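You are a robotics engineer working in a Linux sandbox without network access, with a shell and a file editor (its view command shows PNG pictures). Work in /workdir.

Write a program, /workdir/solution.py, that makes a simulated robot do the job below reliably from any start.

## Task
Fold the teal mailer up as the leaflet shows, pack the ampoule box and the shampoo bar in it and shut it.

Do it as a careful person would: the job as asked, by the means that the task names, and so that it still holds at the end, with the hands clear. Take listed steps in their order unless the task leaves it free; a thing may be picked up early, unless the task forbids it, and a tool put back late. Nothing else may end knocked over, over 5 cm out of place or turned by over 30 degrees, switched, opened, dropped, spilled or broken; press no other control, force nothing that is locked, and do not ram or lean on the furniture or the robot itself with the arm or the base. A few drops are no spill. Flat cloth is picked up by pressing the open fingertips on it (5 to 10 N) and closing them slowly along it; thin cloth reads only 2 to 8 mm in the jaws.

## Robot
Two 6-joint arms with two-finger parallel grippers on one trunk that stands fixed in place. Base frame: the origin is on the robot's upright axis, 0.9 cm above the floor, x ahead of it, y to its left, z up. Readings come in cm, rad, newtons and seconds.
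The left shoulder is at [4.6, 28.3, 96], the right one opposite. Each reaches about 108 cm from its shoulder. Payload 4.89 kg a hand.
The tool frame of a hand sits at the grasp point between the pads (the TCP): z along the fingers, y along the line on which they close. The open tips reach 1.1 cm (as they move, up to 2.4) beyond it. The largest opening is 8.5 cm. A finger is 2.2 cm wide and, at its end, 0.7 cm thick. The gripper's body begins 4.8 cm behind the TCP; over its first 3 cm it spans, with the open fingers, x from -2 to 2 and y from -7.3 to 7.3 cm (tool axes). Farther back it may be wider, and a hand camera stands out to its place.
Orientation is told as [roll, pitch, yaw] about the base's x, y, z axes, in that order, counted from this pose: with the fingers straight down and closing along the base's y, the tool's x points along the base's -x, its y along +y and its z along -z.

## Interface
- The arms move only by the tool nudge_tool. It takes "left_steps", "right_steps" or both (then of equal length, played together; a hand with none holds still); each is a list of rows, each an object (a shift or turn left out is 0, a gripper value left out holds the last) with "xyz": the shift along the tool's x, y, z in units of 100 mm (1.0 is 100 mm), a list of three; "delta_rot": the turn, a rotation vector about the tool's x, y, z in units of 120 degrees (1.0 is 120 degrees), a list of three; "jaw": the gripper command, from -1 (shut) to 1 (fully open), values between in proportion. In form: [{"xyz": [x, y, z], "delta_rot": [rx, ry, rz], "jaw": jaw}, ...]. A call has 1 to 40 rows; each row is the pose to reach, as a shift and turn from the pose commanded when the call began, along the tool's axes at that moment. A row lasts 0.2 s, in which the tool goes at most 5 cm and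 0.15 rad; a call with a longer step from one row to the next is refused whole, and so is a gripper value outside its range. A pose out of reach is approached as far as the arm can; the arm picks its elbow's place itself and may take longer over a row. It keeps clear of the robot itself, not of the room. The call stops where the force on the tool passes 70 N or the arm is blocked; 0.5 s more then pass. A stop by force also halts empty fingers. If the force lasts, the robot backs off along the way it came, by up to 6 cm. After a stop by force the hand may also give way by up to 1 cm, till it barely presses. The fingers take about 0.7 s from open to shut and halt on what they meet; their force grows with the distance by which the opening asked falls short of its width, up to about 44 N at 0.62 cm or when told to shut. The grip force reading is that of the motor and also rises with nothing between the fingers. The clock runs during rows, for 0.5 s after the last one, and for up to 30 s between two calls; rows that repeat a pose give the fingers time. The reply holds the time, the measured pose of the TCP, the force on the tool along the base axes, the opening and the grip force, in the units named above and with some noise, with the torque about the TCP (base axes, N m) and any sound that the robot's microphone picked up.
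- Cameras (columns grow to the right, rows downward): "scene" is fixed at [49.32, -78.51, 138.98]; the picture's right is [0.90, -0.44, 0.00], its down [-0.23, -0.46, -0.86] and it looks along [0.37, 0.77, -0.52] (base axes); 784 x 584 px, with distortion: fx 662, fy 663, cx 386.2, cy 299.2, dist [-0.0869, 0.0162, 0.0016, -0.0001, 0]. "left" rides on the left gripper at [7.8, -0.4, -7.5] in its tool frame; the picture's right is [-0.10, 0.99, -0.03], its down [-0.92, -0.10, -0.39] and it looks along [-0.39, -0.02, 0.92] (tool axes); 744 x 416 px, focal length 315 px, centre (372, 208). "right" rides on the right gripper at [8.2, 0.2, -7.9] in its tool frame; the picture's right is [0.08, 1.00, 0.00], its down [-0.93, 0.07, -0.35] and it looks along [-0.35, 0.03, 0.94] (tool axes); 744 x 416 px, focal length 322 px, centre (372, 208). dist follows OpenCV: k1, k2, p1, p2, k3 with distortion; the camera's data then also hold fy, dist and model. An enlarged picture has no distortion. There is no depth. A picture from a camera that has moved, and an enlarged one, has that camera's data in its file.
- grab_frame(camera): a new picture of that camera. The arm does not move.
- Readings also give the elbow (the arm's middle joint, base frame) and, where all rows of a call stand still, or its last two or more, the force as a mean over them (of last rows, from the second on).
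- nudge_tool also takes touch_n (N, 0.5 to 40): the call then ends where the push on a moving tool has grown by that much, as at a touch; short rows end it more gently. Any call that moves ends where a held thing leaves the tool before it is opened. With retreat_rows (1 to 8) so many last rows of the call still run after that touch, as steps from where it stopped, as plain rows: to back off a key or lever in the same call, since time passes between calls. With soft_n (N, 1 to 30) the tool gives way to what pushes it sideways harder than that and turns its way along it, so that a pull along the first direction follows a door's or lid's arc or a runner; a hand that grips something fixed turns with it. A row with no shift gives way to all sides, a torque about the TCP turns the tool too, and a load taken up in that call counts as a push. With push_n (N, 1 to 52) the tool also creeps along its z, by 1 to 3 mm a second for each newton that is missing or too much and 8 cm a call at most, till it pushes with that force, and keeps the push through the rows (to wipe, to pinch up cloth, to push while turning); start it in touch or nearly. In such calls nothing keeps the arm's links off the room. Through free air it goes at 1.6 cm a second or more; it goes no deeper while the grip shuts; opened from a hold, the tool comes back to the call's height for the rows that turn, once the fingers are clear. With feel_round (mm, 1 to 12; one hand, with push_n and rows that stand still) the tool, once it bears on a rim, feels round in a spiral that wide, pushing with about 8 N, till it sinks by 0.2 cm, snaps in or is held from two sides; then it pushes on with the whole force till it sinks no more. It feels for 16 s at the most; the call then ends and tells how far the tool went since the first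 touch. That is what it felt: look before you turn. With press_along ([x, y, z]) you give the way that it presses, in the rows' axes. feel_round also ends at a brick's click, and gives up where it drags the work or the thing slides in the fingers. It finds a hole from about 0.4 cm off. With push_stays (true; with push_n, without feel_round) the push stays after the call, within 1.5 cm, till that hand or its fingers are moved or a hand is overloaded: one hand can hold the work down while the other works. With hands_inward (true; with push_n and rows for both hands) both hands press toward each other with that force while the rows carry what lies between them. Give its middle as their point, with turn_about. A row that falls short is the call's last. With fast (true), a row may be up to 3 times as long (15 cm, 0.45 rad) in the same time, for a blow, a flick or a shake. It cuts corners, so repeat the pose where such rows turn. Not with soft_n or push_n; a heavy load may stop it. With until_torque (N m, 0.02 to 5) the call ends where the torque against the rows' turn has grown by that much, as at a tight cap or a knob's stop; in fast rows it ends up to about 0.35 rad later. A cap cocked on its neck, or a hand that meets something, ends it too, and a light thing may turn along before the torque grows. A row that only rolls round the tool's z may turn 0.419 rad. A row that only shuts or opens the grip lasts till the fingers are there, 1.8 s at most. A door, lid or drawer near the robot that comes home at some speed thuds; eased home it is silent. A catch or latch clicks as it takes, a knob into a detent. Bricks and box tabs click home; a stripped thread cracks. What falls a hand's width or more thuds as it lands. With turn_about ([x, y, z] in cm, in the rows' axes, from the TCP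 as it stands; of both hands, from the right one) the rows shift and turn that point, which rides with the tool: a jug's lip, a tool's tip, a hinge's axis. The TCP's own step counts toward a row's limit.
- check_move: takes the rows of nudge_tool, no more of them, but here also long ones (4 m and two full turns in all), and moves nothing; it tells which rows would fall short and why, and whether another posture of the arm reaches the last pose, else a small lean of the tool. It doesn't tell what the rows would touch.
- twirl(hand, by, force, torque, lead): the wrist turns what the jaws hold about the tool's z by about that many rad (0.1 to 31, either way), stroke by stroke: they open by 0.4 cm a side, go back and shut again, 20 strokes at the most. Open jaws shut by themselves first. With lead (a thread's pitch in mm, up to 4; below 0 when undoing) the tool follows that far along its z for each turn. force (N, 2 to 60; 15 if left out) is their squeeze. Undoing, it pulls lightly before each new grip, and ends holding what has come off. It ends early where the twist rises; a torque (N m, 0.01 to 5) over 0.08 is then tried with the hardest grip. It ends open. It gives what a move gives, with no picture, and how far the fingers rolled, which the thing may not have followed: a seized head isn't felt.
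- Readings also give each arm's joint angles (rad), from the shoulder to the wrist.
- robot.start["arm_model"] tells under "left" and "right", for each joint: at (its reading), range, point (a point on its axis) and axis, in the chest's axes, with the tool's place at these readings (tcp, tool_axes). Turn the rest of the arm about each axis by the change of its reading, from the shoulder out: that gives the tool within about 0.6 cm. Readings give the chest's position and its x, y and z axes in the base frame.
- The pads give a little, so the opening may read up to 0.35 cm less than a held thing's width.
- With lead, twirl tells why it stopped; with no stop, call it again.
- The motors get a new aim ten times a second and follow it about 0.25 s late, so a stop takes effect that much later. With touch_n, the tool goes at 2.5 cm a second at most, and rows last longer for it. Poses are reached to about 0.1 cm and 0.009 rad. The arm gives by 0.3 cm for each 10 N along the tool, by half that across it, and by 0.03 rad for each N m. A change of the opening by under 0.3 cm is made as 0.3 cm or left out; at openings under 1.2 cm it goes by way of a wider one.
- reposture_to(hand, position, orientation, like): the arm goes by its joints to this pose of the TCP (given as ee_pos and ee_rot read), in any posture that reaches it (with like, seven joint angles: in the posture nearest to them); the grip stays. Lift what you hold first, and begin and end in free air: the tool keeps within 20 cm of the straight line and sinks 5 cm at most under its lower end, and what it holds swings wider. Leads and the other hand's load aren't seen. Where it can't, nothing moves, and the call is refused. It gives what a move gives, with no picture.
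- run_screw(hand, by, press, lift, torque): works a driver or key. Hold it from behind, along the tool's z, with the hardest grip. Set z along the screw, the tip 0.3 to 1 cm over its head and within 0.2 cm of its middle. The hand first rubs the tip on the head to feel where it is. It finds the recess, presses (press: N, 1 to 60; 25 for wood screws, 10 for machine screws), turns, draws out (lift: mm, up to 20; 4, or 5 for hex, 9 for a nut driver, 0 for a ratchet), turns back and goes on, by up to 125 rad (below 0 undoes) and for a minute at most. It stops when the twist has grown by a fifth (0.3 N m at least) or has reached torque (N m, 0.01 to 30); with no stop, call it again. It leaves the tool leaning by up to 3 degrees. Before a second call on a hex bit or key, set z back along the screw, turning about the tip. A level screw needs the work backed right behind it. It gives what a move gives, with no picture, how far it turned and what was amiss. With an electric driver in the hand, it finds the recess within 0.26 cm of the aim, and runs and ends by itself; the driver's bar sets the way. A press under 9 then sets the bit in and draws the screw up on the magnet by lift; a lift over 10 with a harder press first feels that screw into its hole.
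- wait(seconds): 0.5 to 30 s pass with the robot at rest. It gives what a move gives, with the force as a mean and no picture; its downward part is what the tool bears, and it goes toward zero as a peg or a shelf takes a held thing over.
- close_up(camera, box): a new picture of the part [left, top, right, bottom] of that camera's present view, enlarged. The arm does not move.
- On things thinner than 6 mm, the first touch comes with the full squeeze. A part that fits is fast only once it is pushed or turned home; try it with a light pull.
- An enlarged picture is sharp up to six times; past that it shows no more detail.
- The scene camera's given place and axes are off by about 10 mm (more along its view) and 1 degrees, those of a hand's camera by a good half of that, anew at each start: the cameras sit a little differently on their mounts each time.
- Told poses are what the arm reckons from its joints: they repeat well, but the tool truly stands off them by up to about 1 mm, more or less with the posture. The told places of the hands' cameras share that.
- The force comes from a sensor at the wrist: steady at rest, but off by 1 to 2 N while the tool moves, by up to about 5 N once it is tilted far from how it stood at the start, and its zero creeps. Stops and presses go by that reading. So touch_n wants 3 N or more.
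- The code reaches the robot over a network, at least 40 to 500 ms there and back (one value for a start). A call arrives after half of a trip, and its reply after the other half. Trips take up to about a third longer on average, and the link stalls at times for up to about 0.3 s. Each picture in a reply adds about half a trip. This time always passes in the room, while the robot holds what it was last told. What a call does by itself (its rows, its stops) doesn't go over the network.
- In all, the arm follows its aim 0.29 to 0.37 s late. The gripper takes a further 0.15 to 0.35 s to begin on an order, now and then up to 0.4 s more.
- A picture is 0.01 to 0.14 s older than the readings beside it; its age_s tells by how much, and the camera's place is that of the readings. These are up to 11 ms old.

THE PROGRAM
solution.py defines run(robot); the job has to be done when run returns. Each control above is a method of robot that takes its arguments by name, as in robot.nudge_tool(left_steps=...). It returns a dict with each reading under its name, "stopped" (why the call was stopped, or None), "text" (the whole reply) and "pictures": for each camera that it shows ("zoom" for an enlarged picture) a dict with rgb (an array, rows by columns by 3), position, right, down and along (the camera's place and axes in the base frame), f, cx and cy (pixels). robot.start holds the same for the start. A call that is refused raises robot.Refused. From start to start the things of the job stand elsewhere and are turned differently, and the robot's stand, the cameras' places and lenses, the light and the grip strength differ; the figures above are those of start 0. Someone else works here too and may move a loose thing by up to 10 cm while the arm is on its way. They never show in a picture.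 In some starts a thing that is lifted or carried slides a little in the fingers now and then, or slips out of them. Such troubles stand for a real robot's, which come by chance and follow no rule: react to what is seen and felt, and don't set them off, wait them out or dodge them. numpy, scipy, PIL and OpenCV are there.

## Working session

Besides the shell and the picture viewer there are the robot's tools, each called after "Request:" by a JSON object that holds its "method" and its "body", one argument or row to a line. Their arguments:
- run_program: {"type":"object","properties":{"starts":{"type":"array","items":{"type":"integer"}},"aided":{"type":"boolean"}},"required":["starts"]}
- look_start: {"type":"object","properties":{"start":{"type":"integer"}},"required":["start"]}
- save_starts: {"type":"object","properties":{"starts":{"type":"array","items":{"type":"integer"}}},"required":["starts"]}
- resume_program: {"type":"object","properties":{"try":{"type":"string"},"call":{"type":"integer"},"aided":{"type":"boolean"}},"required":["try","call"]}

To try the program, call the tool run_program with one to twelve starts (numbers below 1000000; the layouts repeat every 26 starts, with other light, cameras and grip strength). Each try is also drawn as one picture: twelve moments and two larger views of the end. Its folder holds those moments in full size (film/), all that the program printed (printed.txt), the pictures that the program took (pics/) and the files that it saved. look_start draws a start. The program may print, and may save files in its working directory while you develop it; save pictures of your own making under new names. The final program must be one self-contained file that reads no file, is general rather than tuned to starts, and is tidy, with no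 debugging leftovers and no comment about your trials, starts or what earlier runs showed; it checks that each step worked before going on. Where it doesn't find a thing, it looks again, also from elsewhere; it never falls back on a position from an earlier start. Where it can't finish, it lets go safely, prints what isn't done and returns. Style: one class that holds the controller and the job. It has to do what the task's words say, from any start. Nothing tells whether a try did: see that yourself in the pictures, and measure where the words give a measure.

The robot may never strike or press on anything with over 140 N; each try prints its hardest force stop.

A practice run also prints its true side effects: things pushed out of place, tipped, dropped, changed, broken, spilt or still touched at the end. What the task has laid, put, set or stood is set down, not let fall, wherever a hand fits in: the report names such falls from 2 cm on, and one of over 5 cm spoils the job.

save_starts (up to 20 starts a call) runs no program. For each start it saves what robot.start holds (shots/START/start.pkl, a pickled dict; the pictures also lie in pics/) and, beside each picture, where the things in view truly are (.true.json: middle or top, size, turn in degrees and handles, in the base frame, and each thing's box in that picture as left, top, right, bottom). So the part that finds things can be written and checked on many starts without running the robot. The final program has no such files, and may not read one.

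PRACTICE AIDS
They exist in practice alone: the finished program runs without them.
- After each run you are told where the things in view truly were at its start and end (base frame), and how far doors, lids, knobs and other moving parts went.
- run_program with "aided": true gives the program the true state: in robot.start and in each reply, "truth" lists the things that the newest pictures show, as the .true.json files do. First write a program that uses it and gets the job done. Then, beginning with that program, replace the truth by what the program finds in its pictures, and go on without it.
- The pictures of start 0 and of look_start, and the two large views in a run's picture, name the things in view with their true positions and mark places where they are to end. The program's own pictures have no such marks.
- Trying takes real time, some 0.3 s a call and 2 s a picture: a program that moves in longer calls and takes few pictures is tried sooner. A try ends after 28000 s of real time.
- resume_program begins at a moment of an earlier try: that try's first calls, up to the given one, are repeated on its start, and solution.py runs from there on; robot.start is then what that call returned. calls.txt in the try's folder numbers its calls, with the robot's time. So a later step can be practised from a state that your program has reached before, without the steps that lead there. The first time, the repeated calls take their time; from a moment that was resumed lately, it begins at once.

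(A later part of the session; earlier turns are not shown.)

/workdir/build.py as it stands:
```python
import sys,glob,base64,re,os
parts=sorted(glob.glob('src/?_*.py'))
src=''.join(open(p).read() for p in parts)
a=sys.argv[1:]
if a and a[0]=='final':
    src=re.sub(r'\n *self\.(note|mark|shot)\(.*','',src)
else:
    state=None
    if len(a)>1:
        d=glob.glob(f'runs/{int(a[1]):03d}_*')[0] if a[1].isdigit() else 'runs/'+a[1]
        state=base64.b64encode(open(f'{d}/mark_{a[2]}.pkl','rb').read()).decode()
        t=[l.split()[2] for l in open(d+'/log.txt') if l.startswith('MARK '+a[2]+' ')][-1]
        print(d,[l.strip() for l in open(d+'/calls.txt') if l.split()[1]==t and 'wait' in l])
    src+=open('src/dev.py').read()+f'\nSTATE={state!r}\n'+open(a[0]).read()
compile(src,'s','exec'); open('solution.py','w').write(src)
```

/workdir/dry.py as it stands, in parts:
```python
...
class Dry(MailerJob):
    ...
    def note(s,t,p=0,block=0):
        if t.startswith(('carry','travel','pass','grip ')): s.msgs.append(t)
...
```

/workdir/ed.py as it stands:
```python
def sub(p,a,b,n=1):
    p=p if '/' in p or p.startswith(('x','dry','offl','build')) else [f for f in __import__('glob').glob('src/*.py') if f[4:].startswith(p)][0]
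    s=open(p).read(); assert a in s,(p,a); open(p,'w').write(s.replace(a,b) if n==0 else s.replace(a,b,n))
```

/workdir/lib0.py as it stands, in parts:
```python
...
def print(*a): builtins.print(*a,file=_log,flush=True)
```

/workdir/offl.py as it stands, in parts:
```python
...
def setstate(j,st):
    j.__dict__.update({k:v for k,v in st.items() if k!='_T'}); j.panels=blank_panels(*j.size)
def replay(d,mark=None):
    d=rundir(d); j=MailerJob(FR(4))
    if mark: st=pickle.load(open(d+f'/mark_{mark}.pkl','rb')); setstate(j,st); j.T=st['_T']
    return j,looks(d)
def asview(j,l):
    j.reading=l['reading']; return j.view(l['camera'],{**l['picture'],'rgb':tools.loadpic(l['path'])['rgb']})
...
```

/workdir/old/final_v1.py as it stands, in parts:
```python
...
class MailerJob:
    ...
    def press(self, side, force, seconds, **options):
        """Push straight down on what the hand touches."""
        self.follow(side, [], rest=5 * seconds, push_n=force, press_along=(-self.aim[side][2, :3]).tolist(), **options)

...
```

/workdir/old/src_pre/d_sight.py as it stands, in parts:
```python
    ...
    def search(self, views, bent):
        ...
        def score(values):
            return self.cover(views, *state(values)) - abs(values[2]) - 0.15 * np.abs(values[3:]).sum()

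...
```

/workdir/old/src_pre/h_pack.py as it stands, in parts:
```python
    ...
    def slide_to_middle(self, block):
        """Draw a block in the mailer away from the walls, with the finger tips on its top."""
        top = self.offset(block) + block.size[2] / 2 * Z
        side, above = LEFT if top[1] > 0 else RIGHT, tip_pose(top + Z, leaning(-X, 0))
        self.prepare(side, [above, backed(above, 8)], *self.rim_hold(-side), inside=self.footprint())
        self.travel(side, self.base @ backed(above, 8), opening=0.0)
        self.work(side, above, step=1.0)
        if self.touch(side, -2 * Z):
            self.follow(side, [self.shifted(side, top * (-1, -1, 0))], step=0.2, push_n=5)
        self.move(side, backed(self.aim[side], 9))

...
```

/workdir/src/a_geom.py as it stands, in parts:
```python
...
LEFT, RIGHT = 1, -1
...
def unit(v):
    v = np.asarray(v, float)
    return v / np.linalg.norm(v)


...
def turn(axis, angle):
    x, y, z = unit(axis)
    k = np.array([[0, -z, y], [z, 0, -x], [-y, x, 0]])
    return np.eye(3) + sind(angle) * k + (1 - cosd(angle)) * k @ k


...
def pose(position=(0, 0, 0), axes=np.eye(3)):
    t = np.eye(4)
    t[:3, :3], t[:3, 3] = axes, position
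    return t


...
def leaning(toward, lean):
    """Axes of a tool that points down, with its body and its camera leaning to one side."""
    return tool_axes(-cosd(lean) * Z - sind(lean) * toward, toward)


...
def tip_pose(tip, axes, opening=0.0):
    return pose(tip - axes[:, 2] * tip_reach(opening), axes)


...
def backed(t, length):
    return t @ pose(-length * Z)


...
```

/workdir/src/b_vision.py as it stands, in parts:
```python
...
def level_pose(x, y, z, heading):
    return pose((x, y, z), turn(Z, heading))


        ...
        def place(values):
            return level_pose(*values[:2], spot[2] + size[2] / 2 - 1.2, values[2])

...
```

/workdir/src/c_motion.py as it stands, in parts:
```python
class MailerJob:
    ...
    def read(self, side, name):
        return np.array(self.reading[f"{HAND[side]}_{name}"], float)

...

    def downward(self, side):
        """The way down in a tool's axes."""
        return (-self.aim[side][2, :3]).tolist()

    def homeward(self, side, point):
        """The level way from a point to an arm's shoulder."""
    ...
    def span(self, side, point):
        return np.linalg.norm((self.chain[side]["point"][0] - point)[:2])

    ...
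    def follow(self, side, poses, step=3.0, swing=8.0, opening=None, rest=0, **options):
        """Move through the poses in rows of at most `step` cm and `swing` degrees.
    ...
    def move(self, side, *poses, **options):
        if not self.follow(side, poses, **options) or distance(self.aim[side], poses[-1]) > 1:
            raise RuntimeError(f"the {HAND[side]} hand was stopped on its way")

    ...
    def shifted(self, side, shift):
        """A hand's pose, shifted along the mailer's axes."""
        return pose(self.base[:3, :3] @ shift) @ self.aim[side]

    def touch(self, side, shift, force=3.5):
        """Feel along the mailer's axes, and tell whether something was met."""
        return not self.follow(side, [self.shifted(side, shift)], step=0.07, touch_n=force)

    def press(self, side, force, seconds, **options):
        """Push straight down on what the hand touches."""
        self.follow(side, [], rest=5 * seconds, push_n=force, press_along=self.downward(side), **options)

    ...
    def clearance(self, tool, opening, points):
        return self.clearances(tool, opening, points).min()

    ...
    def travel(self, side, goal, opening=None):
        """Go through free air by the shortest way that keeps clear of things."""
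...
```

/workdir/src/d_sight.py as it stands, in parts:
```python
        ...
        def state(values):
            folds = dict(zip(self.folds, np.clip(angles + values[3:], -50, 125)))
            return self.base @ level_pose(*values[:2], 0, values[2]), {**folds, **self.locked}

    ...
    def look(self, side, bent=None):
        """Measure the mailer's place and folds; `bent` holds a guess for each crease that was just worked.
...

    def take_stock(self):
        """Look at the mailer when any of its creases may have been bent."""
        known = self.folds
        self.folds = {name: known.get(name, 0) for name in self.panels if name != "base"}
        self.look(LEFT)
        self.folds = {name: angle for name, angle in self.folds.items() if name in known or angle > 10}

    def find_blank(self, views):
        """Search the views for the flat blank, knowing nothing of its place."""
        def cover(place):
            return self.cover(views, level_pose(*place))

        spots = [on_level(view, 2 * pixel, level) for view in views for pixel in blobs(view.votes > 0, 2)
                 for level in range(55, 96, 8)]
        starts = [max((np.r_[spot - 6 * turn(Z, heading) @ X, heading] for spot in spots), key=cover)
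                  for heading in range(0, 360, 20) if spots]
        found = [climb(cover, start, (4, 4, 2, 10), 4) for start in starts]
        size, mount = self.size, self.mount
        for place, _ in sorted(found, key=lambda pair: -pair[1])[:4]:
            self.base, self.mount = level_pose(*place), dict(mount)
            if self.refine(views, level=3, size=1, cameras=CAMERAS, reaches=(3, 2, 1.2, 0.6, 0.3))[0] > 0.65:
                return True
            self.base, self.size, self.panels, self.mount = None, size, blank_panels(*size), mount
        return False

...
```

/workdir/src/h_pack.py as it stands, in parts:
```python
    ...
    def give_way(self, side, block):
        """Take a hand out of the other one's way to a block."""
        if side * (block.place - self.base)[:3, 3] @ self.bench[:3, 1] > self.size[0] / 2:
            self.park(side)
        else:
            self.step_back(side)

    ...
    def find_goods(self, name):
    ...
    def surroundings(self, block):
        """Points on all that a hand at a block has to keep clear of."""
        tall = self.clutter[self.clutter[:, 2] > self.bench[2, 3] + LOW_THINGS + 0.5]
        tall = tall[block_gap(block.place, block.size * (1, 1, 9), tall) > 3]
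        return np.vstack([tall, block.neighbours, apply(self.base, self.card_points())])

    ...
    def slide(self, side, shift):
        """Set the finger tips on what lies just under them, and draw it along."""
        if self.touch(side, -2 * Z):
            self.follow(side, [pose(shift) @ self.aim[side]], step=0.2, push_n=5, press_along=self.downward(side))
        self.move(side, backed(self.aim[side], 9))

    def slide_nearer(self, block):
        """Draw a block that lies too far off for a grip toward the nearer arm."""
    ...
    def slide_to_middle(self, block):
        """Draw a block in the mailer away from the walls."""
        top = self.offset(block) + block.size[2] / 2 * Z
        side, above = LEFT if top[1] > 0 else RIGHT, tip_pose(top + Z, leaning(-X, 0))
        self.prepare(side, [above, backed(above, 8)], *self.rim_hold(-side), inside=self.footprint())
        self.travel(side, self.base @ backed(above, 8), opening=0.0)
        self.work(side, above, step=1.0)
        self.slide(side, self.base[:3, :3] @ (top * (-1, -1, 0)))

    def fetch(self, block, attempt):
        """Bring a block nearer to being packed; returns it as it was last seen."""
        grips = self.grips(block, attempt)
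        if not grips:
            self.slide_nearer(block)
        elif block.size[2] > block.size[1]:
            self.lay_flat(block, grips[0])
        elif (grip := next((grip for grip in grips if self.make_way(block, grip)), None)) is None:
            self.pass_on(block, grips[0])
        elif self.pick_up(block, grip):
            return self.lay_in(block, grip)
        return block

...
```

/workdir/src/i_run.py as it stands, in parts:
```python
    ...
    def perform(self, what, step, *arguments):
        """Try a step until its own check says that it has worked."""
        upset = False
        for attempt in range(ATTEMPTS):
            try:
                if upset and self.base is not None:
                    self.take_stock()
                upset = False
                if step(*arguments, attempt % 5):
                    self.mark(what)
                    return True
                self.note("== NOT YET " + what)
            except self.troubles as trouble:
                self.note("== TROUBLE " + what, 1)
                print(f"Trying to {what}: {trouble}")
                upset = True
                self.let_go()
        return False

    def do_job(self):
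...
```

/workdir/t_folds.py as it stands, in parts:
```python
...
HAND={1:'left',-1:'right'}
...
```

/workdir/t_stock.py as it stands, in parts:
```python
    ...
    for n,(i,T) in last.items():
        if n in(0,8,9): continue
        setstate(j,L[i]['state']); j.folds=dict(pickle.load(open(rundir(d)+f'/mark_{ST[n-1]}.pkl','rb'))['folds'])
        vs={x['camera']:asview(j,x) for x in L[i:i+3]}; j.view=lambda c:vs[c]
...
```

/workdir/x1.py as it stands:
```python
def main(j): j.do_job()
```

```bash
cd /workdir && python3 - <<'E'
from ed import sub
sub('d_','''        angles = np.array(list(self.folds.values()), float)
        stiffness, unbent = np.where(np.abs(angles) > 15, 0.15, 0.5), 0 * angles
''','''        angles = np.array([self.folds[name] for name in names], float)
        stiffness, unbent = np.where(np.abs(angles) > 15, 0.15, 0.5), 0 * angles
''')
sub('d_','''        def state(values):
            folds = dict(zip(self.folds, np.clip(angles + values[3:], -50, 125)))
            return self.base @ level_pose(*values[:2], 0, values[2]), {**folds, **self.locked}
''','''        def state(values):
            folds = dict(zip(names, np.clip(angles + values[3:], -50, 125)))
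            return self.base @ level_pose(*values[:2], 0, values[2]), {**self.folds, **folds}
''')
sub('d_','''        angles = np.array([self''','''        names = [name for name, angle in self.folds.items()
                 if name not in self.locked and (name in bent or abs(angle) > 15)]
        angles = np.array([self''')
sub('d_','for name in self.folds])\n        start =','for name in names])\n        start =')
sub('d_','''        known = self.folds
        self.folds = {name: known.get(name, 0) for name in self.panels if name != "base"}
        self.look(LEFT)
''','''        known = self.folds
        self.look(LEFT, {name: known.get(name, 0) for name in list(self.panels)[1:] if abs(known.get(name, 0)) < 15})
''')
E
sed -n '/def search/,/def look/p' src/d_sight.py
sed -e "s/mark_{ST\[n-1\]}/mark_{ST[n]}/" -e "s/if n in(0,8,9): continue/if n in(0,10,11,17) or not glob.glob(rundir(d)+f'\/mark_{ST[n]}.pkl'): continue/" -e "s/>14\]/>8]/" t_stock.py > /tmp/t_stock2.py; cp /tmp/t_stock2.py t_stock2.py
export OMP_NUM_THREADS=1; python3 t_stock2.py 064_start70 064_start71 063_start58 064_start68 & python3 t_stock2.py 064_start74 063_start67 063_start65 064_start76; wait
```

```text
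    def search(self, views, bent):
        """Match the mailer's outline with the teal in the views, by its place and its folds, the `bent` ones first."""
        def state(values):
            folds = dict(zip(names, np.clip(angles + values[3:], -50, 125)))
            return self.base @ level_pose(*values[:2], 0, values[2]), {**self.folds, **folds}

        def score(values):
            return self.cover(views, *state(values)) - abs(values[2]) - stiffness @ np.abs(values[3:])

        names = [name for name, angle in self.folds.items()
                 if name not in self.locked and (name in bent or abs(angle) > 15)]
        angles = np.array([self.folds[name] for name in names], float)
        stiffness, unbent = np.where(np.abs(angles) > 15, 0.15, 0.5), 0 * angles
        places = [climb(lambda place: score(np.r_[place, unbent]), (x, y, 0), (3, 3, 12))
                  for x, y in ((0, 0), (7, 0), (-7, 0), (0, 7), (0, -7))]
        place, _ = max(places, key=lambda pair: pair[1])
        undone = np.array([-bent.get(name, 0.0) for name in names])
        start = max((np.r_[shift, share * undone] for shift in (0 * place, place) for share in (0, -0.5, 0.5, 1)),
                    key=score)
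        self.base, self.folds = state(climb(score, start, np.r_[1, 1, 4, unbent + 40], 4)[0])

    def look(self, side, bent=None):
064_start70 handle front back[e0.1 back wall=-0(85)] lbe[e0.0 back wall=85(75)] lfe[e0.0 back wall=85(75)] rbe ears sqf square[e0.2 lid=1(12)] lwing[e0.1 tuck flap=-0(-124) left lid wing=89(101)]
064_start71 handle front back[e0.0 back wall=-0(84)] lbe[e0.1 back wall=84(73)] lfe[e0.1 back wall=84(74)] rbe[e0.2 right back ear=92(79)] ears sqf square lwing wings flap ampoule shampoo
063_start58 handle front back[e0.1 back wall=-0(84)] lbe[e0.2 back wall=84(72)] lfe[e0.1 back wall=84(72)] rbe ears sqf square lwing[e0.2 left lid wing=93(110)] wings[e0.3 left lid wing=93(109)] flap ampoule shampoo
064_start68 handle front back[e0.0 back wall=-0(84)] lbe[e0.1 back wall=84(73)] lfe[e0.0 back wall=84(74)] rbe ears sqf square lwing wings flap ampoule shampoo
064_start74 handle front back[e0.0 back wall=-0(84)] lbe[e0.1 back wall=84(73)] lfe[e0.1 back wall=84(73)] rbe[e0.1 right back ear=92(79)] ears sqf square lwing wings[e0.2 right lid wing=90(101)] flap ampoule shampoo
063_start67 handle front back[e0.1 back wall=-0(85)] lbe[e0.1 back wall=84(75)] lfe[e0.0 back wall=84(75)] rbe ears sqf square lwing wings flap ampoule[e0.1 tuck flap=72(46)] shampoo[e0.2 tuck flap=72(46)]
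063_start65 handle front back[e0.0 back wall=-0(85)] lbe[e0.1 back wall=85(75)] lfe[e0.0 back wall=85(75)] rbe[e0.0 right back ear=96(80)] ears sqf square lwing wings flap ampoule shampoo
064_start76 handle front back[e0.1 back wall=-0(85)] lbe[e0.1 back wall=85(73)] lfe[e0.0 back wall=85(73)] rbe ears sqf square lwing wings flap ampoule shampoo
```

```bash
cd /workdir && python3 - <<'E'
import re
from ed import sub
s=open('src/d_sight.py').read()
a=s.index('    def take_stock'); b=s.index('    def find_blank')
open('src/d_sight.py','w').write(s[:a]+s[b:])
sub('i_','self.take_stock()','self.look(LEFT)')
sub('d_','''        """Match the mailer's outline with the teal in the views, by its place and its folds, the `bent` ones first."""''','''        """Match the mailer's outline with the teal in the views, by its place and by the creases that were worked."""''')
sub('d_','stiffness @ np.abs(values[3:])','0.15 * np.abs(values[3:]).sum()')
sub('d_','''        angles = np.array([self.folds[name] for name in names], float)
        stiffness, unbent = np.where(np.abs(angles) > 15, 0.15, 0.5), 0 * angles
''','''        angles, unbent = np.array([self.folds[name] for name in names]), np.zeros(len(names))
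''')
E
rm t_stock.py t_stock2.py
cat > t_relook.py <<'E'
"""replay all plain looks in order, carrying the estimate of unworked creases along"""
from offl import *
import sys
for d in sys.argv[1:]:
    j,L=replay(d); j.note=lambda *a,**k:0; j.overlook=lambda *a:0; keep={}; o=[]
    for i in range(len(L)-3):
        l=L[i]
        if l['camera']!='scene' or l.get('zoom') or L[i+1]['camera']!='left' or L[i+2]['camera']!='right': continue
        if not 4<=l['state'].get('done',0)<=13 or l['reading']['time']>900: continue
        setstate(j,l['state']); j.folds={**j.folds,**keep}
        vs={x['camera']:asview(j,x) for x in L[i:i+3]}; j.view=lambda c:vs[c]
        try: j.look(1)
        except RuntimeError: pass
        keep={k:j.folds[k] for k in('lid','flap')}; o.append('%.0f/%.0f'%tuple(keep.values())); del j.view
    print(d,*o)
E
export OMP_NUM_THREADS=1; python3 t_relook.py 064_start70 065_start70 & python3 t_relook.py 064_start74; wait
cat > x4.py <<'E'
def main(j):
    b=j.find_goods('ampoule box')
    reaches=j.reaches; j.reaches=lambda s,p,spare=0.0:reaches(s,p,9 if spare==1.5 else spare)
    j.slide_nearer(b); del j.reaches; j.note('slid',1)
    j.do_job()
E
python3 build.py x4.py 064_start72 flap
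```

```text
064_start74 -0/0 -1/0 -1/1 -1/1 0/1 0/1 -0/1 -1/1 -1/1 -1/1 -1/1 -1/1 -1/2 -1/2 0/2 1/1 1/1 1/1 1/1 0/1 -0/1 -0/1 -0/1 -0/1 2/0 2/0 3/0 2/0 2/0 -1/1 0/1 1/-0 1/0 0/-1 1/-5
064_start70 -0/1 -0/1 -1/2 -1/2 0/2 0/1 0/1 1/1 0/1 -1/1 -1/1 -1/1 -0/1 1/1 1/1 2/1 0/1 0/1 0/1 0/1 0/1 -0/1 0/1 -0/1 -2/1 -2/1 -3/2 -2/2 -3/2 -2/1 -3/2 -3/2 -2/1 -3/2 -2/1 -3/2 -2/1
065_start70 0/-180 0/-180 0/-180 0/-180 2/-180 2/-180 2/-50 3/-7 3/-5 1/-2 1/-2 1/-2
runs/064_start72 ['381 773.5 s wait']
```

Request:
{"method": "resume_program", "body": {
  "try": "064_start72",
  "call": 381,
  "aided": true
}}

```text
start 72: the program ran to its end; ended at 989 s after 137 calls; force stops 0; side effects: none; picture: runs/066_start72/film.png
truly, at the start (base frame, cm): teal mailer middle [71.4, 25.6, 78.4], turned -61.0 degrees; ampoule box middle [90.1, -2.7, 80.1], turned 75.0 degrees; teal mailer inside top [71.7, 25.8, 78.6], turned -61.0 degrees; shampoo bar middle [74.3, -8.4, 80.1], turned 56.0 degrees; teal mailer left inner wall middle [61.2, 44.4, 78.4], turned to -0.0 degrees (shut 90.0, open 0.0); teal mailer left wall top middle [63.0, 41.0, 78.4], turned to -0.0 degrees (shut 90.0, open 0.0); teal mailer left outer wall middle [64.9, 37.5, 78.4], turned to 0.0 degrees (shut 90.0, open 0.0); teal mailer left back ear middle [73.3, 40.2, 78.4], turned to -0.0 degrees (shut 90.0, open 0.0); teal mailer right front ear middle [69.5, 11.0, 78.4], turned to -0.0 degrees (shut 90.0, open 0.0); teal mailer left front ear middle [58.1, 31.9, 78.4], turned to 0.0 degrees (shut 90.0, open 0.0); teal mailer left lid wing middle [81.2, 44.1, 78.4], turned to 0.0 degrees (shut 90.0, open 0.0); kit board middle [83.1, -7.9, 78.7], turned -88.0 degrees; teal mailer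 right inner wall middle [81.6, 6.9, 78.4], turned to 0.0 degrees (shut 90.0, open 0.0); teal mailer right wall top middle [79.8, 10.3, 78.4], turned to 0.0 degrees (shut 90.0, open 0.0); teal mailer back wall middle [79.2, 29.9, 78.4], turned to -0.0 degrees (shut 90.0, open 0.0); teal mailer front wall middle [63.7, 21.4, 78.4], turned to 0.0 degrees (shut 90.0, open 0.0)
truly, at the end (base frame, cm): teal mailer middle [64.8, 27.9, 78.4], turned -81.0 degrees; ampoule box middle [64.9, 28.0, 79.6], turned 99.0 degrees; teal mailer inside top [65.2, 28.0, 78.6], turned -81.0 degrees; shampoo bar middle [64.9, 27.9, 81.7], turned -81.0 degrees; teal mailer left wall top middle [63.3, 37.4, 85.6], turned to 93.4 degrees (shut 90.0, open 0.0); teal mailer right wall top middle [66.2, 18.4, 85.6], turned to 92.9 degrees (shut 90.0, open 0.0); teal mailer left outer wall middle [63.3, 37.7, 82.1], turned to 89.6 degrees (shut 90.0, open 0.0); teal mailer left front ear middle [60.5, 36.9, 81.9], turned to 89.5 degrees (shut 90.0, open 0.0); teal mailer right outer wall middle [66.3, 18.1, 82.1], turned to 89.6 degrees (shut 90.0, open 0.0); teal mailer right front ear middle [63.4, 18.0, 81.9], turned to 89.5 degrees (shut 90.0, open 0.0); teal mailer left inner wall middle [63.4, 37.0, 82.1], turned to 86.0 degrees (shut 90.0, open 0.0); teal mailer left lid wing middle [63.7, 36.3, 82.8], turned to 96.1 degrees (shut 90.0, open 0.0); teal mailer right inner wall middle [66.2, 18.8, 82.1], turned to 86.6 degrees (shut 90.0, open 0.0); teal mailer right lid wing middle [66.3, 19.5, 82.8], turned to 95.0 degrees (shut 90.0, open 0.0); teal mailer lid middle [64.8, 27.9, 85.4], turned to 91.5 degrees (shut 90.0, open 0.0); kit board middle [83.1, -7.9, 78.7], turned -88.0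 degrees
truly, parts that move: teal mailer left inner wall turns from 90 (shut) to 0 (open) degrees: -0 at the start, -0 to 123.7 on the way, 86 at the end; teal mailer left wall top turns from 90 (shut) to 0 (open) degrees: -0 at the start, -0 to 94.8 on the way, 93.4 at the end; teal mailer left outer wall turns from 90 (shut) to 0 (open) degrees: 0 at the start, -0.1 to 90.5 on the way, 89.6 at the end; teal mailer left back ear turns from 90 (shut) to 0 (open) degrees: -0 at the start, -18.1 to 159 on the way, 89.5 at the end; teal mailer right front ear turns from 90 (shut) to 0 (open) degrees: -0 at the start, -25.4 to 157.6 on the way, 89.5 at the end; teal mailer left front ear turns from 90 (shut) to 0 (open) degrees: 0 at the start, -25.4 to 157.5 on the way, 89.5 at the end; teal mailer left lid wing turns from 90 (shut) to 0 (open) degrees: 0 at the start, 0 to 166 on the way, 96.1 at the end; teal mailer right inner wall turns from 90 (shut) to 0 (open) degrees: 0 at the start, 0 to 109.7 on the way, 86.6 at the end
The mailer is folded, packed and shut.
```

```bash
cd /workdir && grep -v -E " look | wedge " runs/066_start72/log.txt | cut -c1-170 | head -c 4500
```

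```text
774 #2 sight scene [ 99. -19.  80.] 0.20 0 R[-4,-1,34]o4.2 | e(0.19,-0.05,0.07,0.1) front=90(88) back=89(88) lid=-27(-24) flap=66(64) Lt=94(90) Lw=96(95) Rfe=90(90) Rbe=9
774 #3 sight scene [89. -4. 80.] 1.00 1 R[-4,-1,34]o4.2 | e(0.19,-0.05,0.07,0.1)
788 #7 measured sh1.00 [10.83  4.09  1.99] true[10.9, 4.1, 2.1] off[0.03 0.08 0.09] yaw-0.2 tilt0(0) inbox[ 21.8 -33.5   1.6]  | e(0.09,-0.03,0.07,0.1) Lfe=90(90) Lbe=90(
803 #8 slid  | e(0.09,-0.03,0.07,0.1)
803 #10 sight scene [ 99. -19.  80.] 0.25 0  | e(0.09,-0.03,0.07,0.1)
803 #11 sight scene [116.  54.  80.] 0.33 0  | e(0.09,-0.03,0.07,0.1)
803 #12 sight scene [112.  71.  80.] 0.29 1  | e(0.09,-0.03,0.07,0.1)
803 #15 sight right [102. -20.  80.] 0.26 0  | e(0.09,-0.03,0.07,0.1)
803 #16 sight right [89. -4. 80.] 0.98 1  | e(0.09,-0.03,0.07,0.1)
811 #20 measured sh1.00 [10.82  4.08  1.99] true[10.9, 4.1, 2.1] off[0.04 0.03 0.05] yaw-0.3 tilt0(0) inbox[ 21.8 -33.5   1.6]  | e(0.09,-0.03,0.07,0.1)
811 #20 grip -38 [-1, -1, 0, 10]  | e(0.09,-0.03,0.07,0.1)
816 #21 before sh1.00 [10.82  4.08  1.99] true[10.9, 4.1, 2.1] off[0.08 0.02 0.05] yaw-0.5 tilt0(0) inbox[ 21.8 -33.5   1.6]  | e(0.09,-0.03,0.07,0.1)
824 #21 gripped 4.07 11  | e(0.09,-0.03,0.07,0.1)
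842 #24 down sh0.00 [10.82  4.08  1.99] true[10.9, 4.1, 2.1] off[0.05 0.03 0.05] yaw-0.2 tilt10(10) inbox[0.2 0.4 2.2]  | e(0.04,-0.10,-0.03,1.0) tilt1
856 #31 measured sh0.85 [10.58  4.07  1.99] true[10.9, 4.1, 2.1] off[-0.1   0.04  0.06] yaw-0.5 tilt0(0) inbox[0.1 0.2 1.1]  | e(0.12,-0.10,0.07,0.5)
856 #31 == ampoule  | e(0.12,-0.10,0.07,0.5)
MARK ampoule 857.2
857 #33 sight scene [74. -9. 80.] 1.00 1  | e(0.12,-0.10,0.07,0.5)
864 #37 measured sh1.00 [8.18 4.39 2.18] true[8.2, 4.4, 2.1] off[0.09 0.   0.04] yaw0.3 tilt0(0) inbox[  4.2 -37.3   1.6]  | e(0.12,-0.10,0.07,0.5)
864 #37 grip -48 [-1, 1, 0, 0]  | e(0.12,-0.10,0.07,0.5)
864 #37 grip -32 [1, 1, 0, 0]  | e(0.12,-0.10,0.07,0.5)
873 #38 before sh1.00 [8.18 4.39 2.18] true[8.2, 4.4, 2.1] off[0.02 0.05 0.04] yaw0.2 tilt0(0) inbox[  4.2 -37.3   1.6]  | e(0.12,-0.10,0.07,0.5)
882 #38 gripped 4.40 13  | e(0.12,-0.10,0.07,0.5)
904 #41 down sh0.00 [8.18 4.39 2.18] true[8.2, 4.4, 2.1] off[-0.11 -0.02  0.05] yaw-0.3 tilt0(0) inbox[0.1 0.1 3.2]  | e(0.10,-0.11,0.07,0.6)
918 #48 measured sh1.00 [8.19 4.38 2.16] true[8.2, 4.4, 2.1] off[-0.02 -0.01  0.04] yaw0.3 tilt0(0) inbox[0.1 0.1 3.2]  | e(0.03,-0.08,0.07,0.1) flap=65
918 #48 == shampoo  | e(0.03,-0.08,0.07,0.1)
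MARK shampoo 919.2
969 #54 pressed L[4,0,14]o6.7 R[-2,-1,35]o4.2 | e(-0.01,-0.11,0.07,-0.1) lid=92 flap=88
987 #57 == shut  | e(0.02,-0.08,0.07,-0.1)
MARK shut 989.4
```

```bash
cd /workdir && sed -n '386,404p' runs/066_start72/calls.txt | cut -c1-220; ls runs/066_start72/pics | grep png | head -12 | tr '\n' ' '; sed -n '/def slide(self/,/def slide_to_middle/p' src/h_pack.py
```

```text
386 779.1 s nudge_tool
387 785.3 s nudge_tool
388 785.4 s grab_frame
389 785.5 s close_up
390 787.6 s nudge_tool
391 787.7 s grab_frame
392 788.0 s close_up
393 792.2 s nudge_tool
394 796.4 s nudge_tool
395 801.4 s nudge_tool
396 803.0 s nudge_tool
397 803.0 s close_up
398 803.2 s grab_frame
399 803.3 s close_up
400 803.6 s close_up
401 803.9 s close_up
402 804.1 s grab_frame
403 804.3 s grab_frame
404 804.4 s close_up
430_scene.png 431_zoom.png 432_zoom.png 436_right.png 437_zoom.png 439_right.png 440_zoom.png 445_zoom.png 446_scene.png 447_zoom.png 448_zoom.png 449_zoom.png     def slide(self, side, shift):
        """Set the finger tips on what lies just under them, and draw it along."""
        if self.touch(side, -2 * Z):
            self.follow(side, [pose(shift) @ self.aim[side]], step=0.2, push_n=5, press_along=self.downward(side))
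        self.move(side, backed(self.aim[side], 9))

    def slide_nearer(self, block):
        """Draw a block that lies too far off for a grip toward the nearer arm."""
        top, points = apply(block.place, block.size[2] / 2 * Z), self.surroundings(block)
        side = min(HAND, key=lambda arm: self.span(arm, top))
        homeward = self.homeward(side, top)
        for lean, roll in itertools.product(range(0, 50, 5), (0, 90, -90)):
            above = tip_pose(top + 1.5 * Z, leaning(homeward, lean) @ turn(Z, roll))
            poses = [above, pose(4 * homeward - 1.5 * Z) @ above]
            if self.reaches(side, poses, 1.5) and min(self.clearance(t, 0.0, points) for t in poses) > 1:
                self.give_way(-side, block)
                self.travel(side, above, opening=0.0)
                return self.slide(side, 4 * homeward)
        raise RuntimeError("it lies out of reach")

    def slide_to_middle(self, block):
```

```bash
cd /workdir && python3 - <<'E'
from ed import sub
s=open('src/h_pack.py').read()
a=s.index('    def slide(self'); b=s.index('    def slide_to_middle')
s=s[:a]+'''    def draw_nearer(self, block):
        """Hook the shut fingers behind a block that lies too far off for a grip, and draw it toward the arm."""
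        middle, points = block.place[:3, 3], self.surroundings(block)
        side = min(HAND, key=lambda arm: self.span(arm, middle))
        homeward, across = self.homeward(side, middle), unit(block.place[:3, 1] * (1, 1, 0))
        way = across * np.sign(across @ homeward)
        for lean, roll in itertools.product(range(0, 50, 5), (0, 90, -90)):
            behind = tip_pose(middle - (block.size[1] / 2 + 3) * way, leaning(homeward, lean) @ turn(Z, roll))
            path = [pose(shift) @ behind for shift in (5 * Z, 0.3 * Z, 0.3 * Z + 5 * way)]
            if self.reaches(side, path, 1.5) and min(self.clearance(pose(Z) @ t, 0.0, points) for t in path) > 1:
                self.give_way(-side, block)
                self.travel(side, path[0], opening=0.0)
                self.follow(side, path, step=0.3, touch_n=8)
                return self.move(side, pose(5 * Z) @ self.aim[side], step=1.0)
        raise RuntimeError("it lies out of reach")

'''+s[b:]
open('src/h_pack.py','w').write(s)
sub('h_','self.slide_nearer(block)','self.draw_nearer(block)')
sub('h_','''away from the walls."""''','''away from the walls, with the finger tips on its top."""''')
sub('h_','''        self.slide(side, self.base[:3, :3] @ (top * (-1, -1, 0)))
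''','''        if self.touch(side, -2 * Z):
            self.follow(side, [self.shifted(side, top * (-1, -1, 0))], step=0.2, push_n=5)
        self.move(side, backed(self.aim[side], 9))
''')
sub('c_','press_along=self.downward(side), **options)','press_along=(-self.aim[side][2, :3]).tolist(), **options)')
sub('c_','''    def downward(self, side):
        """The way down in a tool's axes."""
        return (-self.aim[side][2, :3]).tolist()

''','')
E
sed -i 's/slide_nearer/draw_nearer/' x4.py
python3 build.py x4.py 064_start72 flap
```

```text
runs/064_start72 ['381 773.5 s wait']
```

Request:
{"method": "resume_program", "body": {
  "try": "064_start72",
  "call": 381,
  "aided": true
}}

```text
start 72: the program ran to its end; ended at 991 s after 136 calls; force stops 0; side effects: none; picture: runs/067_start72/film.png
truly, at the start (base frame, cm): teal mailer middle [71.4, 25.6, 78.4], turned -61.0 degrees; ampoule box middle [90.1, -2.7, 80.1], turned 75.0 degrees; teal mailer inside top [71.7, 25.8, 78.6], turned -61.0 degrees; shampoo bar middle [74.3, -8.4, 80.1], turned 56.0 degrees; teal mailer left inner wall middle [61.2, 44.4, 78.4], turned to -0.0 degrees (shut 90.0, open 0.0); teal mailer left wall top middle [63.0, 41.0, 78.4], turned to -0.0 degrees (shut 90.0, open 0.0); teal mailer left outer wall middle [64.9, 37.5, 78.4], turned to 0.0 degrees (shut 90.0, open 0.0); teal mailer left back ear middle [73.3, 40.2, 78.4], turned to -0.0 degrees (shut 90.0, open 0.0); teal mailer right front ear middle [69.5, 11.0, 78.4], turned to -0.0 degrees (shut 90.0, open 0.0); teal mailer left front ear middle [58.1, 31.9, 78.4], turned to 0.0 degrees (shut 90.0, open 0.0); teal mailer left lid wing middle [81.2, 44.1, 78.4], turned to 0.0 degrees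 (shut 90.0, open 0.0); kit board middle [83.1, -7.9, 78.7], turned -88.0 degrees; teal mailer right inner wall middle [81.6, 6.9, 78.4], turned to 0.0 degrees (shut 90.0, open 0.0); teal mailer right wall top middle [79.8, 10.3, 78.4], turned to 0.0 degrees (shut 90.0, open 0.0); teal mailer back wall middle [79.2, 29.9, 78.4], turned to -0.0 degrees (shut 90.0, open 0.0); teal mailer front wall middle [63.7, 21.4, 78.4], turned to 0.0 degrees (shut 90.0, open 0.0)
truly, at the end (base frame, cm): teal mailer middle [64.6, 27.8, 78.4], turned -81.0 degrees; ampoule box middle [64.6, 27.8, 79.6], turned 100.0 degrees; teal mailer inside top [64.9, 27.9, 78.6], turned -81.0 degrees; shampoo bar middle [64.7, 27.8, 81.7], turned -81.0 degrees; teal mailer left wall top middle [63.0, 37.3, 85.6], turned to 93.4 degrees (shut 90.0, open 0.0); teal mailer right wall top middle [66.1, 18.3, 85.6], turned to 92.8 degrees (shut 90.0, open 0.0); teal mailer left outer wall middle [63.0, 37.6, 82.1], turned to 89.6 degrees (shut 90.0, open 0.0); teal mailer left front ear middle [60.1, 36.8, 81.9], turned to 89.5 degrees (shut 90.0, open 0.0); teal mailer right outer wall middle [66.1, 18.0, 82.1], turned to 89.6 degrees (shut 90.0, open 0.0); teal mailer right front ear middle [63.2, 17.9, 81.9], turned to 89.5 degrees (shut 90.0, open 0.0); teal mailer left inner wall middle [63.1, 36.9, 82.1], turned to 86.0 degrees (shut 90.0, open 0.0); teal mailer left lid wing middle [63.4, 36.3, 82.8], turned to 96.1 degrees (shut 90.0, open 0.0); teal mailer right inner wall middle [66.0, 18.7, 82.1], turned to 86.6 degrees (shut 90.0, open 0.0); teal mailer right lid wing middle [66.1, 19.4, 82.8], turned to 94.9 degrees (shut 90.0, open 0.0); teal mailer lid middle [64.6, 27.8, 85.4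], turned to 91.5 degrees (shut 90.0, open 0.0); kit board middle [83.1, -7.9, 78.7], turned -88.0 degrees
truly, parts that move: teal mailer left inner wall turns from 90 (shut) to 0 (open) degrees: -0 at the start, -0 to 86 on the way, 86 at the end; teal mailer left wall top turns from 90 (shut) to 0 (open) degrees: -0 at the start, -0 to 93.6 on the way, 93.4 at the end; teal mailer left outer wall turns from 90 (shut) to 0 (open) degrees: 0 at the start, 0 to 89.6 on the way, 89.6 at the end; teal mailer left back ear turns from 90 (shut) to 0 (open) degrees: -0 at the start, -0 to 89.5 on the way, 89.5 at the end; teal mailer right front ear turns from 90 (shut) to 0 (open) degrees: -0 at the start, -0 to 90 on the way, 89.5 at the end; teal mailer left front ear turns from 90 (shut) to 0 (open) degrees: 0 at the start, 0 to 89.5 on the way, 89.5 at the end; teal mailer left lid wing turns from 90 (shut) to 0 (open) degrees: 0 at the start, 0 to 96.1 on the way, 96.1 at the end; teal mailer right inner wall turns from 90 (shut) to 0 (open) degrees: 0 at the start, 0 to 86.6 on the way, 86.6 at the end
The mailer is folded, packed and shut.
```

```bash
cd /workdir && grep -E "measured|slid|==|NOTE" runs/067_start72/log.txt | cut -c1-170 | head -c 2500
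```

```text
788 #7 measured sh1.00 [10.83  4.09  1.99] true[10.9, 4.1, 2.1] off[0.03 0.06 0.07] yaw-0.2 tilt0(0) inbox[ 21.8 -33.5   1.6]  | e(0.19,-0.05,0.07,0.1) Lo=90(90)
802 #8 slid  | e(0.19,-0.05,0.07,0.1) Lbe=90(90)
810 #19 measured sh1.00 [10.83  4.08  2.02] true[10.9, 4.1, 2.1] off[0.03 0.1  0.15] yaw-0.0 tilt0(1) inbox[ 18.1 -32.2   1.6]  | e(0.19,-0.05,0.07,0.1) Rbe=90(90)
853 #30 measured sh0.85 [10.62  4.07  2.01] true[10.9, 4.1, 2.1] off[-0.18  0.13  0.13] yaw0.2 tilt0(0) inbox[-0.  -0.   1.1]  | e(0.13,-0.09,0.07,0.7)
853 #30 == ampoule  | e(0.13,-0.09,0.07,0.7)
862 #36 measured sh1.00 [8.21 4.4  2.18] true[8.2, 4.4, 2.1] off[0.07 0.02 0.09] yaw0.4 tilt0(0) inbox[  4.4 -37.2   1.6]  | e(0.13,-0.09,0.07,0.7)
918 #47 measured sh1.00 [8.2  4.37 2.15] true[8.2, 4.4, 2.1] off[ 0.02 -0.08  0.09] yaw-0.0 tilt0(0) inbox[0.  0.  3.2]  | e(0.16,-0.07,0.07,0.3) flap=63
918 #47 == shampoo  | e(0.16,-0.07,0.07,0.3)
989 #56 == shut  | e(-0.04,-0.04,0.07,0.2)
```

```bash
cd /workdir && python3 build.py final && awk 'length($0)>120' solution.py; cp solution.py old/final_v2.py; python3 build.py x1.py
```

```text
(no output)
```

Request:
{"method": "run_program", "body": {
  "starts": [78,79,80,81,82,83,96,85,88,103],
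  "aided": true
}}

```text
start 78: the program ran to its end; ended at 1229 s after 562 calls; force stops 0; side effects: none; picture: runs/068_start78/film.png
truly, at the start (base frame, cm): teal mailer middle [76.7, 16.2, 77.2], turned -122.0 degrees; ampoule box middle [87.4, -25.4, 78.8], turned 159.0 degrees; teal mailer inside top [77.0, 16.0, 77.4], turned -122.0 degrees; shampoo bar middle [72.1, -16.8, 78.9], turned -117.0 degrees; kit board middle [80.2, -20.0, 77.5], turned -96.0 degrees; teal mailer front wall middle [69.2, 20.8, 77.2], turned to 0.0 degrees (shut 90.0, open 0.0); teal mailer right front ear middle [63.1, 10.8, 77.2], turned to -0.0 degrees (shut 90.0, open 0.0); teal mailer right inner wall middle [65.7, -1.6, 77.2], turned to 0.0 degrees (shut 90.0, open 0.0); teal mailer left front ear middle [75.5, 30.8, 77.2], turned to -0.0 degrees (shut 90.0, open 0.0); teal mailer right wall top middle [67.7, 1.7, 77.2], turned to -0.0 degrees (shut 90.0, open 0.0); teal mailer right outer wall middle [69.7, 4.9, 77.2], turned to -0.0 degrees (shut 90.0, open 0.0); teal mailer right back ear middle [77.9, 1.7, 77.2], turned to 0.0 degrees (shut 90.0, open 0.0); teal mailer left outer wall middle [83.7, 27.5, 77.2], turned to -0.0 degrees (shut 90.0, open 0.0); teal mailer right lid wing middle [85.7, -2.5, 77.2], turned to 0.0 degrees (shut 90.0, open 0.0); teal mailer left wall top middle [85.7, 30.8, 77.2], turned to 0.0 degrees (shut 90.0, open 0.0); teal mailer back wall middle [84.2, 11.6, 77.2], turned to -0.0 degrees (shut 90.0, open 0.0)
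truly, at the end (base frame, cm): teal mailer middle [73.6, 14.4, 77.2], turned -93.0 degrees; ampoule box middle [73.6, 14.3, 78.4], turned -95.0 degrees; teal mailer inside top [74.0, 14.3, 77.4], turned -93.0 degrees; shampoo bar middle [73.8, 14.3, 80.4], turned 86.0 degrees; teal mailer left wall top middle [74.1, 23.8, 84.3], turned to 93.1 degrees (shut 90.0, open 0.0); teal mailer right wall top middle [73.1, 4.9, 84.3], turned to 92.8 degrees (shut 90.0, open 0.0); teal mailer left outer wall middle [74.1, 24.1, 80.8], turned to 89.6 degrees (shut 90.0, open 0.0); teal mailer left front ear middle [71.2, 23.9, 80.7], turned to 89.5 degrees (shut 90.0, open 0.0); teal mailer right outer wall middle [73.1, 4.6, 80.8], turned to 89.6 degrees (shut 90.0, open 0.0); teal mailer right front ear middle [70.1, 5.1, 80.7], turned to 89.5 degrees (shut 90.0, open 0.0); teal mailer left inner wall middle [74.1, 23.4, 80.8], turned to 86.3 degrees (shut 90.0, open 0.0); teal mailer left lid wing middle [74.2, 22.7, 81.5], turned to 96.1 degrees (shut 90.0, open 0.0); teal mailer right inner wall middle [73.1, 5.3, 80.8], turned to 86.6 degrees (shut 90.0, open 0.0); teal mailer right lid wing middle [73.3, 5.9, 81.5], turned to 93.4 degrees (shut 90.0, open 0.0); kit board middle [80.2, -20.0, 77.5], turned -96.0 degrees; teal mailer lid middle [73.6, 14.4, 84.1], turned to 91.5 degrees (shut 90.0, open 0.0)
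truly, parts that move: teal mailer front wall turns from 90 (shut) to 0 (open) degrees: 0 at the start, 0 to 146.4 on the way, 89.3 at the end; teal mailer right front ear turns from 90 (shut) to 0 (open) degrees: -0 at the start, -27.4 to 156.1 on the way, 89.5 at the end; teal mailer right inner wall turns from 90 (shut) to 0 (open) degrees: 0 at the start, -0.1 to 135.2 on the way, 86.6 at the end; teal mailer left front ear turns from 90 (shut) to 0 (open) degrees: -0 at the start, -27.4 to 157 on the way, 89.5 at the end; teal mailer right wall top turns from 90 (shut) to 0 (open) degrees: -0 at the start, -0 to 94.4 on the way, 92.8 at the end; teal mailer right outer wall turns from 90 (shut) to 0 (open) degrees: -0 at the start, -0.1 to 90.4 on the way, 89.6 at the end; teal mailer right back ear turns from 90 (shut) to 0 (open) degrees: 0 at the start, -8.4 to 159.5 on the way, 89.5 at the end; teal mailer left outer wall turns from 90 (shut) to 0 (open) degrees: -0 at the start, -0.1 to 90.4 on the way, 89.6 at the end
The mailer is folded, packed and shut.

start 79: the program ran to its end; ended at 1074 s after 565 calls; force stops 0; side effects: none; picture: runs/068_start79/film.png
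truly, at the start (base frame, cm): teal mailer middle [73.7, -1.3, 78.1], turned -110.0 degrees; ampoule box middle [78.0, -30.2, 79.8], turned -57.0 degrees; teal mailer inside top [74.1, -1.4, 78.3], turned -110.0 degrees; shampoo bar middle [65.8, -35.9, 79.8], turned 93.0 degrees; kit board middle [72.6, -34.5, 78.4], turned -86.0 degrees; teal mailer front wall middle [65.0, 1.9, 78.1], turned to 0.0 degrees (shut 90.0, open 0.0); teal mailer left front ear middle [69.0, 12.6, 78.1], turned to -0.0 degrees (shut 90.0, open 0.0); teal mailer right inner wall middle [66.9, -19.9, 78.1], turned to 0.0 degrees (shut 90.0, open 0.0); teal mailer right wall top middle [68.2, -16.5, 78.1], turned to 0.0 degrees (shut 90.0, open 0.0); teal mailer right front ear middle [61.2, -8.9, 78.1], turned to -0.0 degrees (shut 90.0, open 0.0); teal mailer left outer wall middle [78.0, 10.5, 78.1], turned to -0.0 degrees (shut 90.0, open 0.0); teal mailer right outer wall middle [69.4, -13.0, 78.1], turned to -0.0 degrees (shut 90.0, open 0.0); rubber stamp middle [86.5, -47.9, 81.9], turned -50.0 degrees; teal mailer left wall top middle [79.3, 14.0, 78.1], turned to 0.0 degrees (shut 90.0, open 0.0); teal mailer right back ear middle [78.4, -15.1, 78.1], turned to 0.0 degrees (shut 90.0, open 0.0); teal mailer left inner wall middle [80.5, 17.4, 78.1], turned to 0.0 degrees (shut 90.0, open 0.0)
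truly, at the end (base frame, cm): teal mailer middle [72.9, 9.9, 78.1], turned -96.0 degrees; ampoule box middle [73.0, 9.8, 79.3], turned 84.0 degrees; teal mailer inside top [73.4, 9.9, 78.3], turned -96.0 degrees; shampoo bar middle [73.2, 9.9, 81.4], turned -97.0 degrees; teal mailer left wall top middle [73.9, 18.7, 84.8], turned to 93.7 degrees (shut 90.0, open 0.0); teal mailer right wall top middle [71.9, 1.2, 84.8], turned to 93.7 degrees (shut 90.0, open 0.0); teal mailer left outer wall middle [74.0, 19.0, 81.5], turned to 89.6 degrees (shut 90.0, open 0.0); teal mailer left front ear middle [70.6, 19.1, 81.4], turned to 89.5 degrees (shut 90.0, open 0.0); teal mailer right outer wall middle [71.9, 0.8, 81.5], turned to 89.6 degrees (shut 90.0, open 0.0); teal mailer left lid wing middle [74.0, 17.9, 82.2], turned to 89.1 degrees (shut 90.0, open 0.0); teal mailer left inner wall middle [73.9, 18.3, 81.5], turned to 85.7 degrees (shut 90.0, open 0.0); teal mailer right lid wing middle [72.2, 1.9, 82.2], turned to 89.3 degrees (shut 90.0, open 0.0); teal mailer right inner wall middle [72.0, 1.5, 81.5], turned to 85.7 degrees (shut 90.0, open 0.0); teal mailer lid middle [73.0, 9.9, 84.6], turned to 91.1 degrees (shut 90.0, open 0.0); teal mailer front wall middle [67.0, 10.6, 81.5], turned to 89.3 degrees (shut 90.0, open 0.0); kit board middle [72.6, -34.5, 78.4], turned -86.0 degrees
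truly, parts that move: teal mailer front wall turns from 90 (shut) to 0 (open) degrees: 0 at the start, 0 to 145.2 on the way, 89.3 at the end; teal mailer left front ear turns from 90 (shut) to 0 (open) degrees: -0 at the start, -24.4 to 155.8 on the way, 89.5 at the end; teal mailer right inner wall turns from 90 (shut) to 0 (open) degrees: 0 at the start, 0 to 115 on the way, 85.7 at the end; teal mailer right wall top turns from 90 (shut) to 0 (open) degrees: 0 at the start, 0 to 96.6 on the way, 93.7 at the end; teal mailer right front ear turns from 90 (shut) to 0 (open) degrees: -0 at the start, -24.4 to 155.1 on the way, 89.5 at the end; teal mailer left outer wall turns from 90 (shut) to 0 (open) degrees: -0 at the start, -0.1 to 90.4 on the way, 89.6 at the end; teal mailer right outer wall turns from 90 (shut) to 0 (open) degrees: -0 at the start, -0.1 to 90.6 on the way, 89.6 at the end; teal mailer left wall top turns from 90 (shut) to 0 (open) degrees: 0 at the start, 0 to 99 on the way, 93.7 at the end
The mailer is folded, packed and shut.

start 80: the program ran to its end; ended at 1080 s after 576 calls; force stops 0; side effects: none; picture: runs/068_start80/film.png
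truly, at the start (base frame, cm): teal mailer middle [72.0, 35.1, 78.5], turned -51.0 degrees; ampoule box middle [96.9, 0.9, 80.0], turned -171.0 degrees; teal mailer inside top [72.3, 35.3, 78.6], turned -51.0 degrees; shampoo bar middle [85.7, -8.1, 80.3], turned 66.0 degrees; teal mailer left outer wall middle [63.5, 45.7, 78.5], turned to -0.0 degrees (shut 90.0, open 0.0); teal mailer left wall top middle [61.1, 48.6, 78.5], turned to 0.0 degrees (shut 90.0, open 0.0); teal mailer left inner wall middle [58.8, 51.5, 78.5], turned to 0.0 degrees (shut 90.0, open 0.0); teal mailer left front ear middle [57.6, 39.1, 78.5], turned to -0.0 degrees (shut 90.0, open 0.0); teal mailer left back ear middle [71.2, 50.0, 78.5], turned to 0.0 degrees (shut 90.0, open 0.0); teal mailer front wall middle [65.2, 29.6, 78.5], turned to 0.0 degrees (shut 90.0, open 0.0); teal mailer back wall middle [78.9, 40.6, 78.5], turned to -0.0 degrees (shut 90.0, open 0.0); teal mailer left lid wing middle [78.4, 55.0, 78.5], turned to 0.0 degrees (shut 90.0, open 0.0); teal mailer lid middle [85.6, 46.0, 78.5], turned to -0.0 degrees (shut 90.0, open 0.0); kit board middle [85.3, -1.7, 78.7], turned -51.0 degrees; teal mailer right front ear middle [72.9, 20.2, 78.5], turned to -0.0 degrees (shut 90.0, open 0.0); teal mailer right outer wall middle [80.5, 24.5, 78.5], turned to -0.0 degrees (shut 90.0, open 0.0)
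truly, at the end (base frame, cm): teal mailer middle [70.0, 20.4, 78.5], turned -77.0 degrees; ampoule box middle [70.1, 20.4, 79.6], turned -77.0 degrees; teal mailer inside top [70.4, 20.5, 78.6], turned -77.0 degrees; shampoo bar middle [70.2, 20.4, 81.7], turned -76.0 degrees; teal mailer right wall top middle [72.2, 10.9, 85.4], turned to 92.6 degrees (shut 90.0, open 0.0); teal mailer left wall top middle [67.7, 30.0, 85.3], turned to 93.7 degrees (shut 90.0, open 0.0); teal mailer right outer wall middle [72.3, 10.6, 81.9], turned to 89.6 degrees (shut 90.0, open 0.0); teal mailer left outer wall middle [67.7, 30.3, 81.9], turned to 89.6 degrees (shut 90.0, open 0.0); teal mailer right front ear middle [69.3, 10.2, 81.8], turned to 89.6 degrees (shut 90.0, open 0.0); teal mailer left front ear middle [64.8, 29.3, 81.8], turned to 89.5 degrees (shut 90.0, open 0.0); teal mailer right lid wing middle [72.2, 11.8, 82.6], turned to 91.5 degrees (shut 90.0, open 0.0); teal mailer right inner wall middle [72.2, 11.3, 81.9], turned to 86.8 degrees (shut 90.0, open 0.0); teal mailer left inner wall middle [67.8, 29.6, 81.9], turned to 85.7 degrees (shut 90.0, open 0.0); teal mailer left lid wing middle [68.1, 29.0, 82.6], turned to 94.1 degrees (shut 90.0, open 0.0); kit board middle [85.3, -1.7, 78.7], turned -51.0 degrees; teal mailer lid middle [70.0, 20.4, 85.1], turned to 91.3 degrees (shut 90.0, open 0.0)
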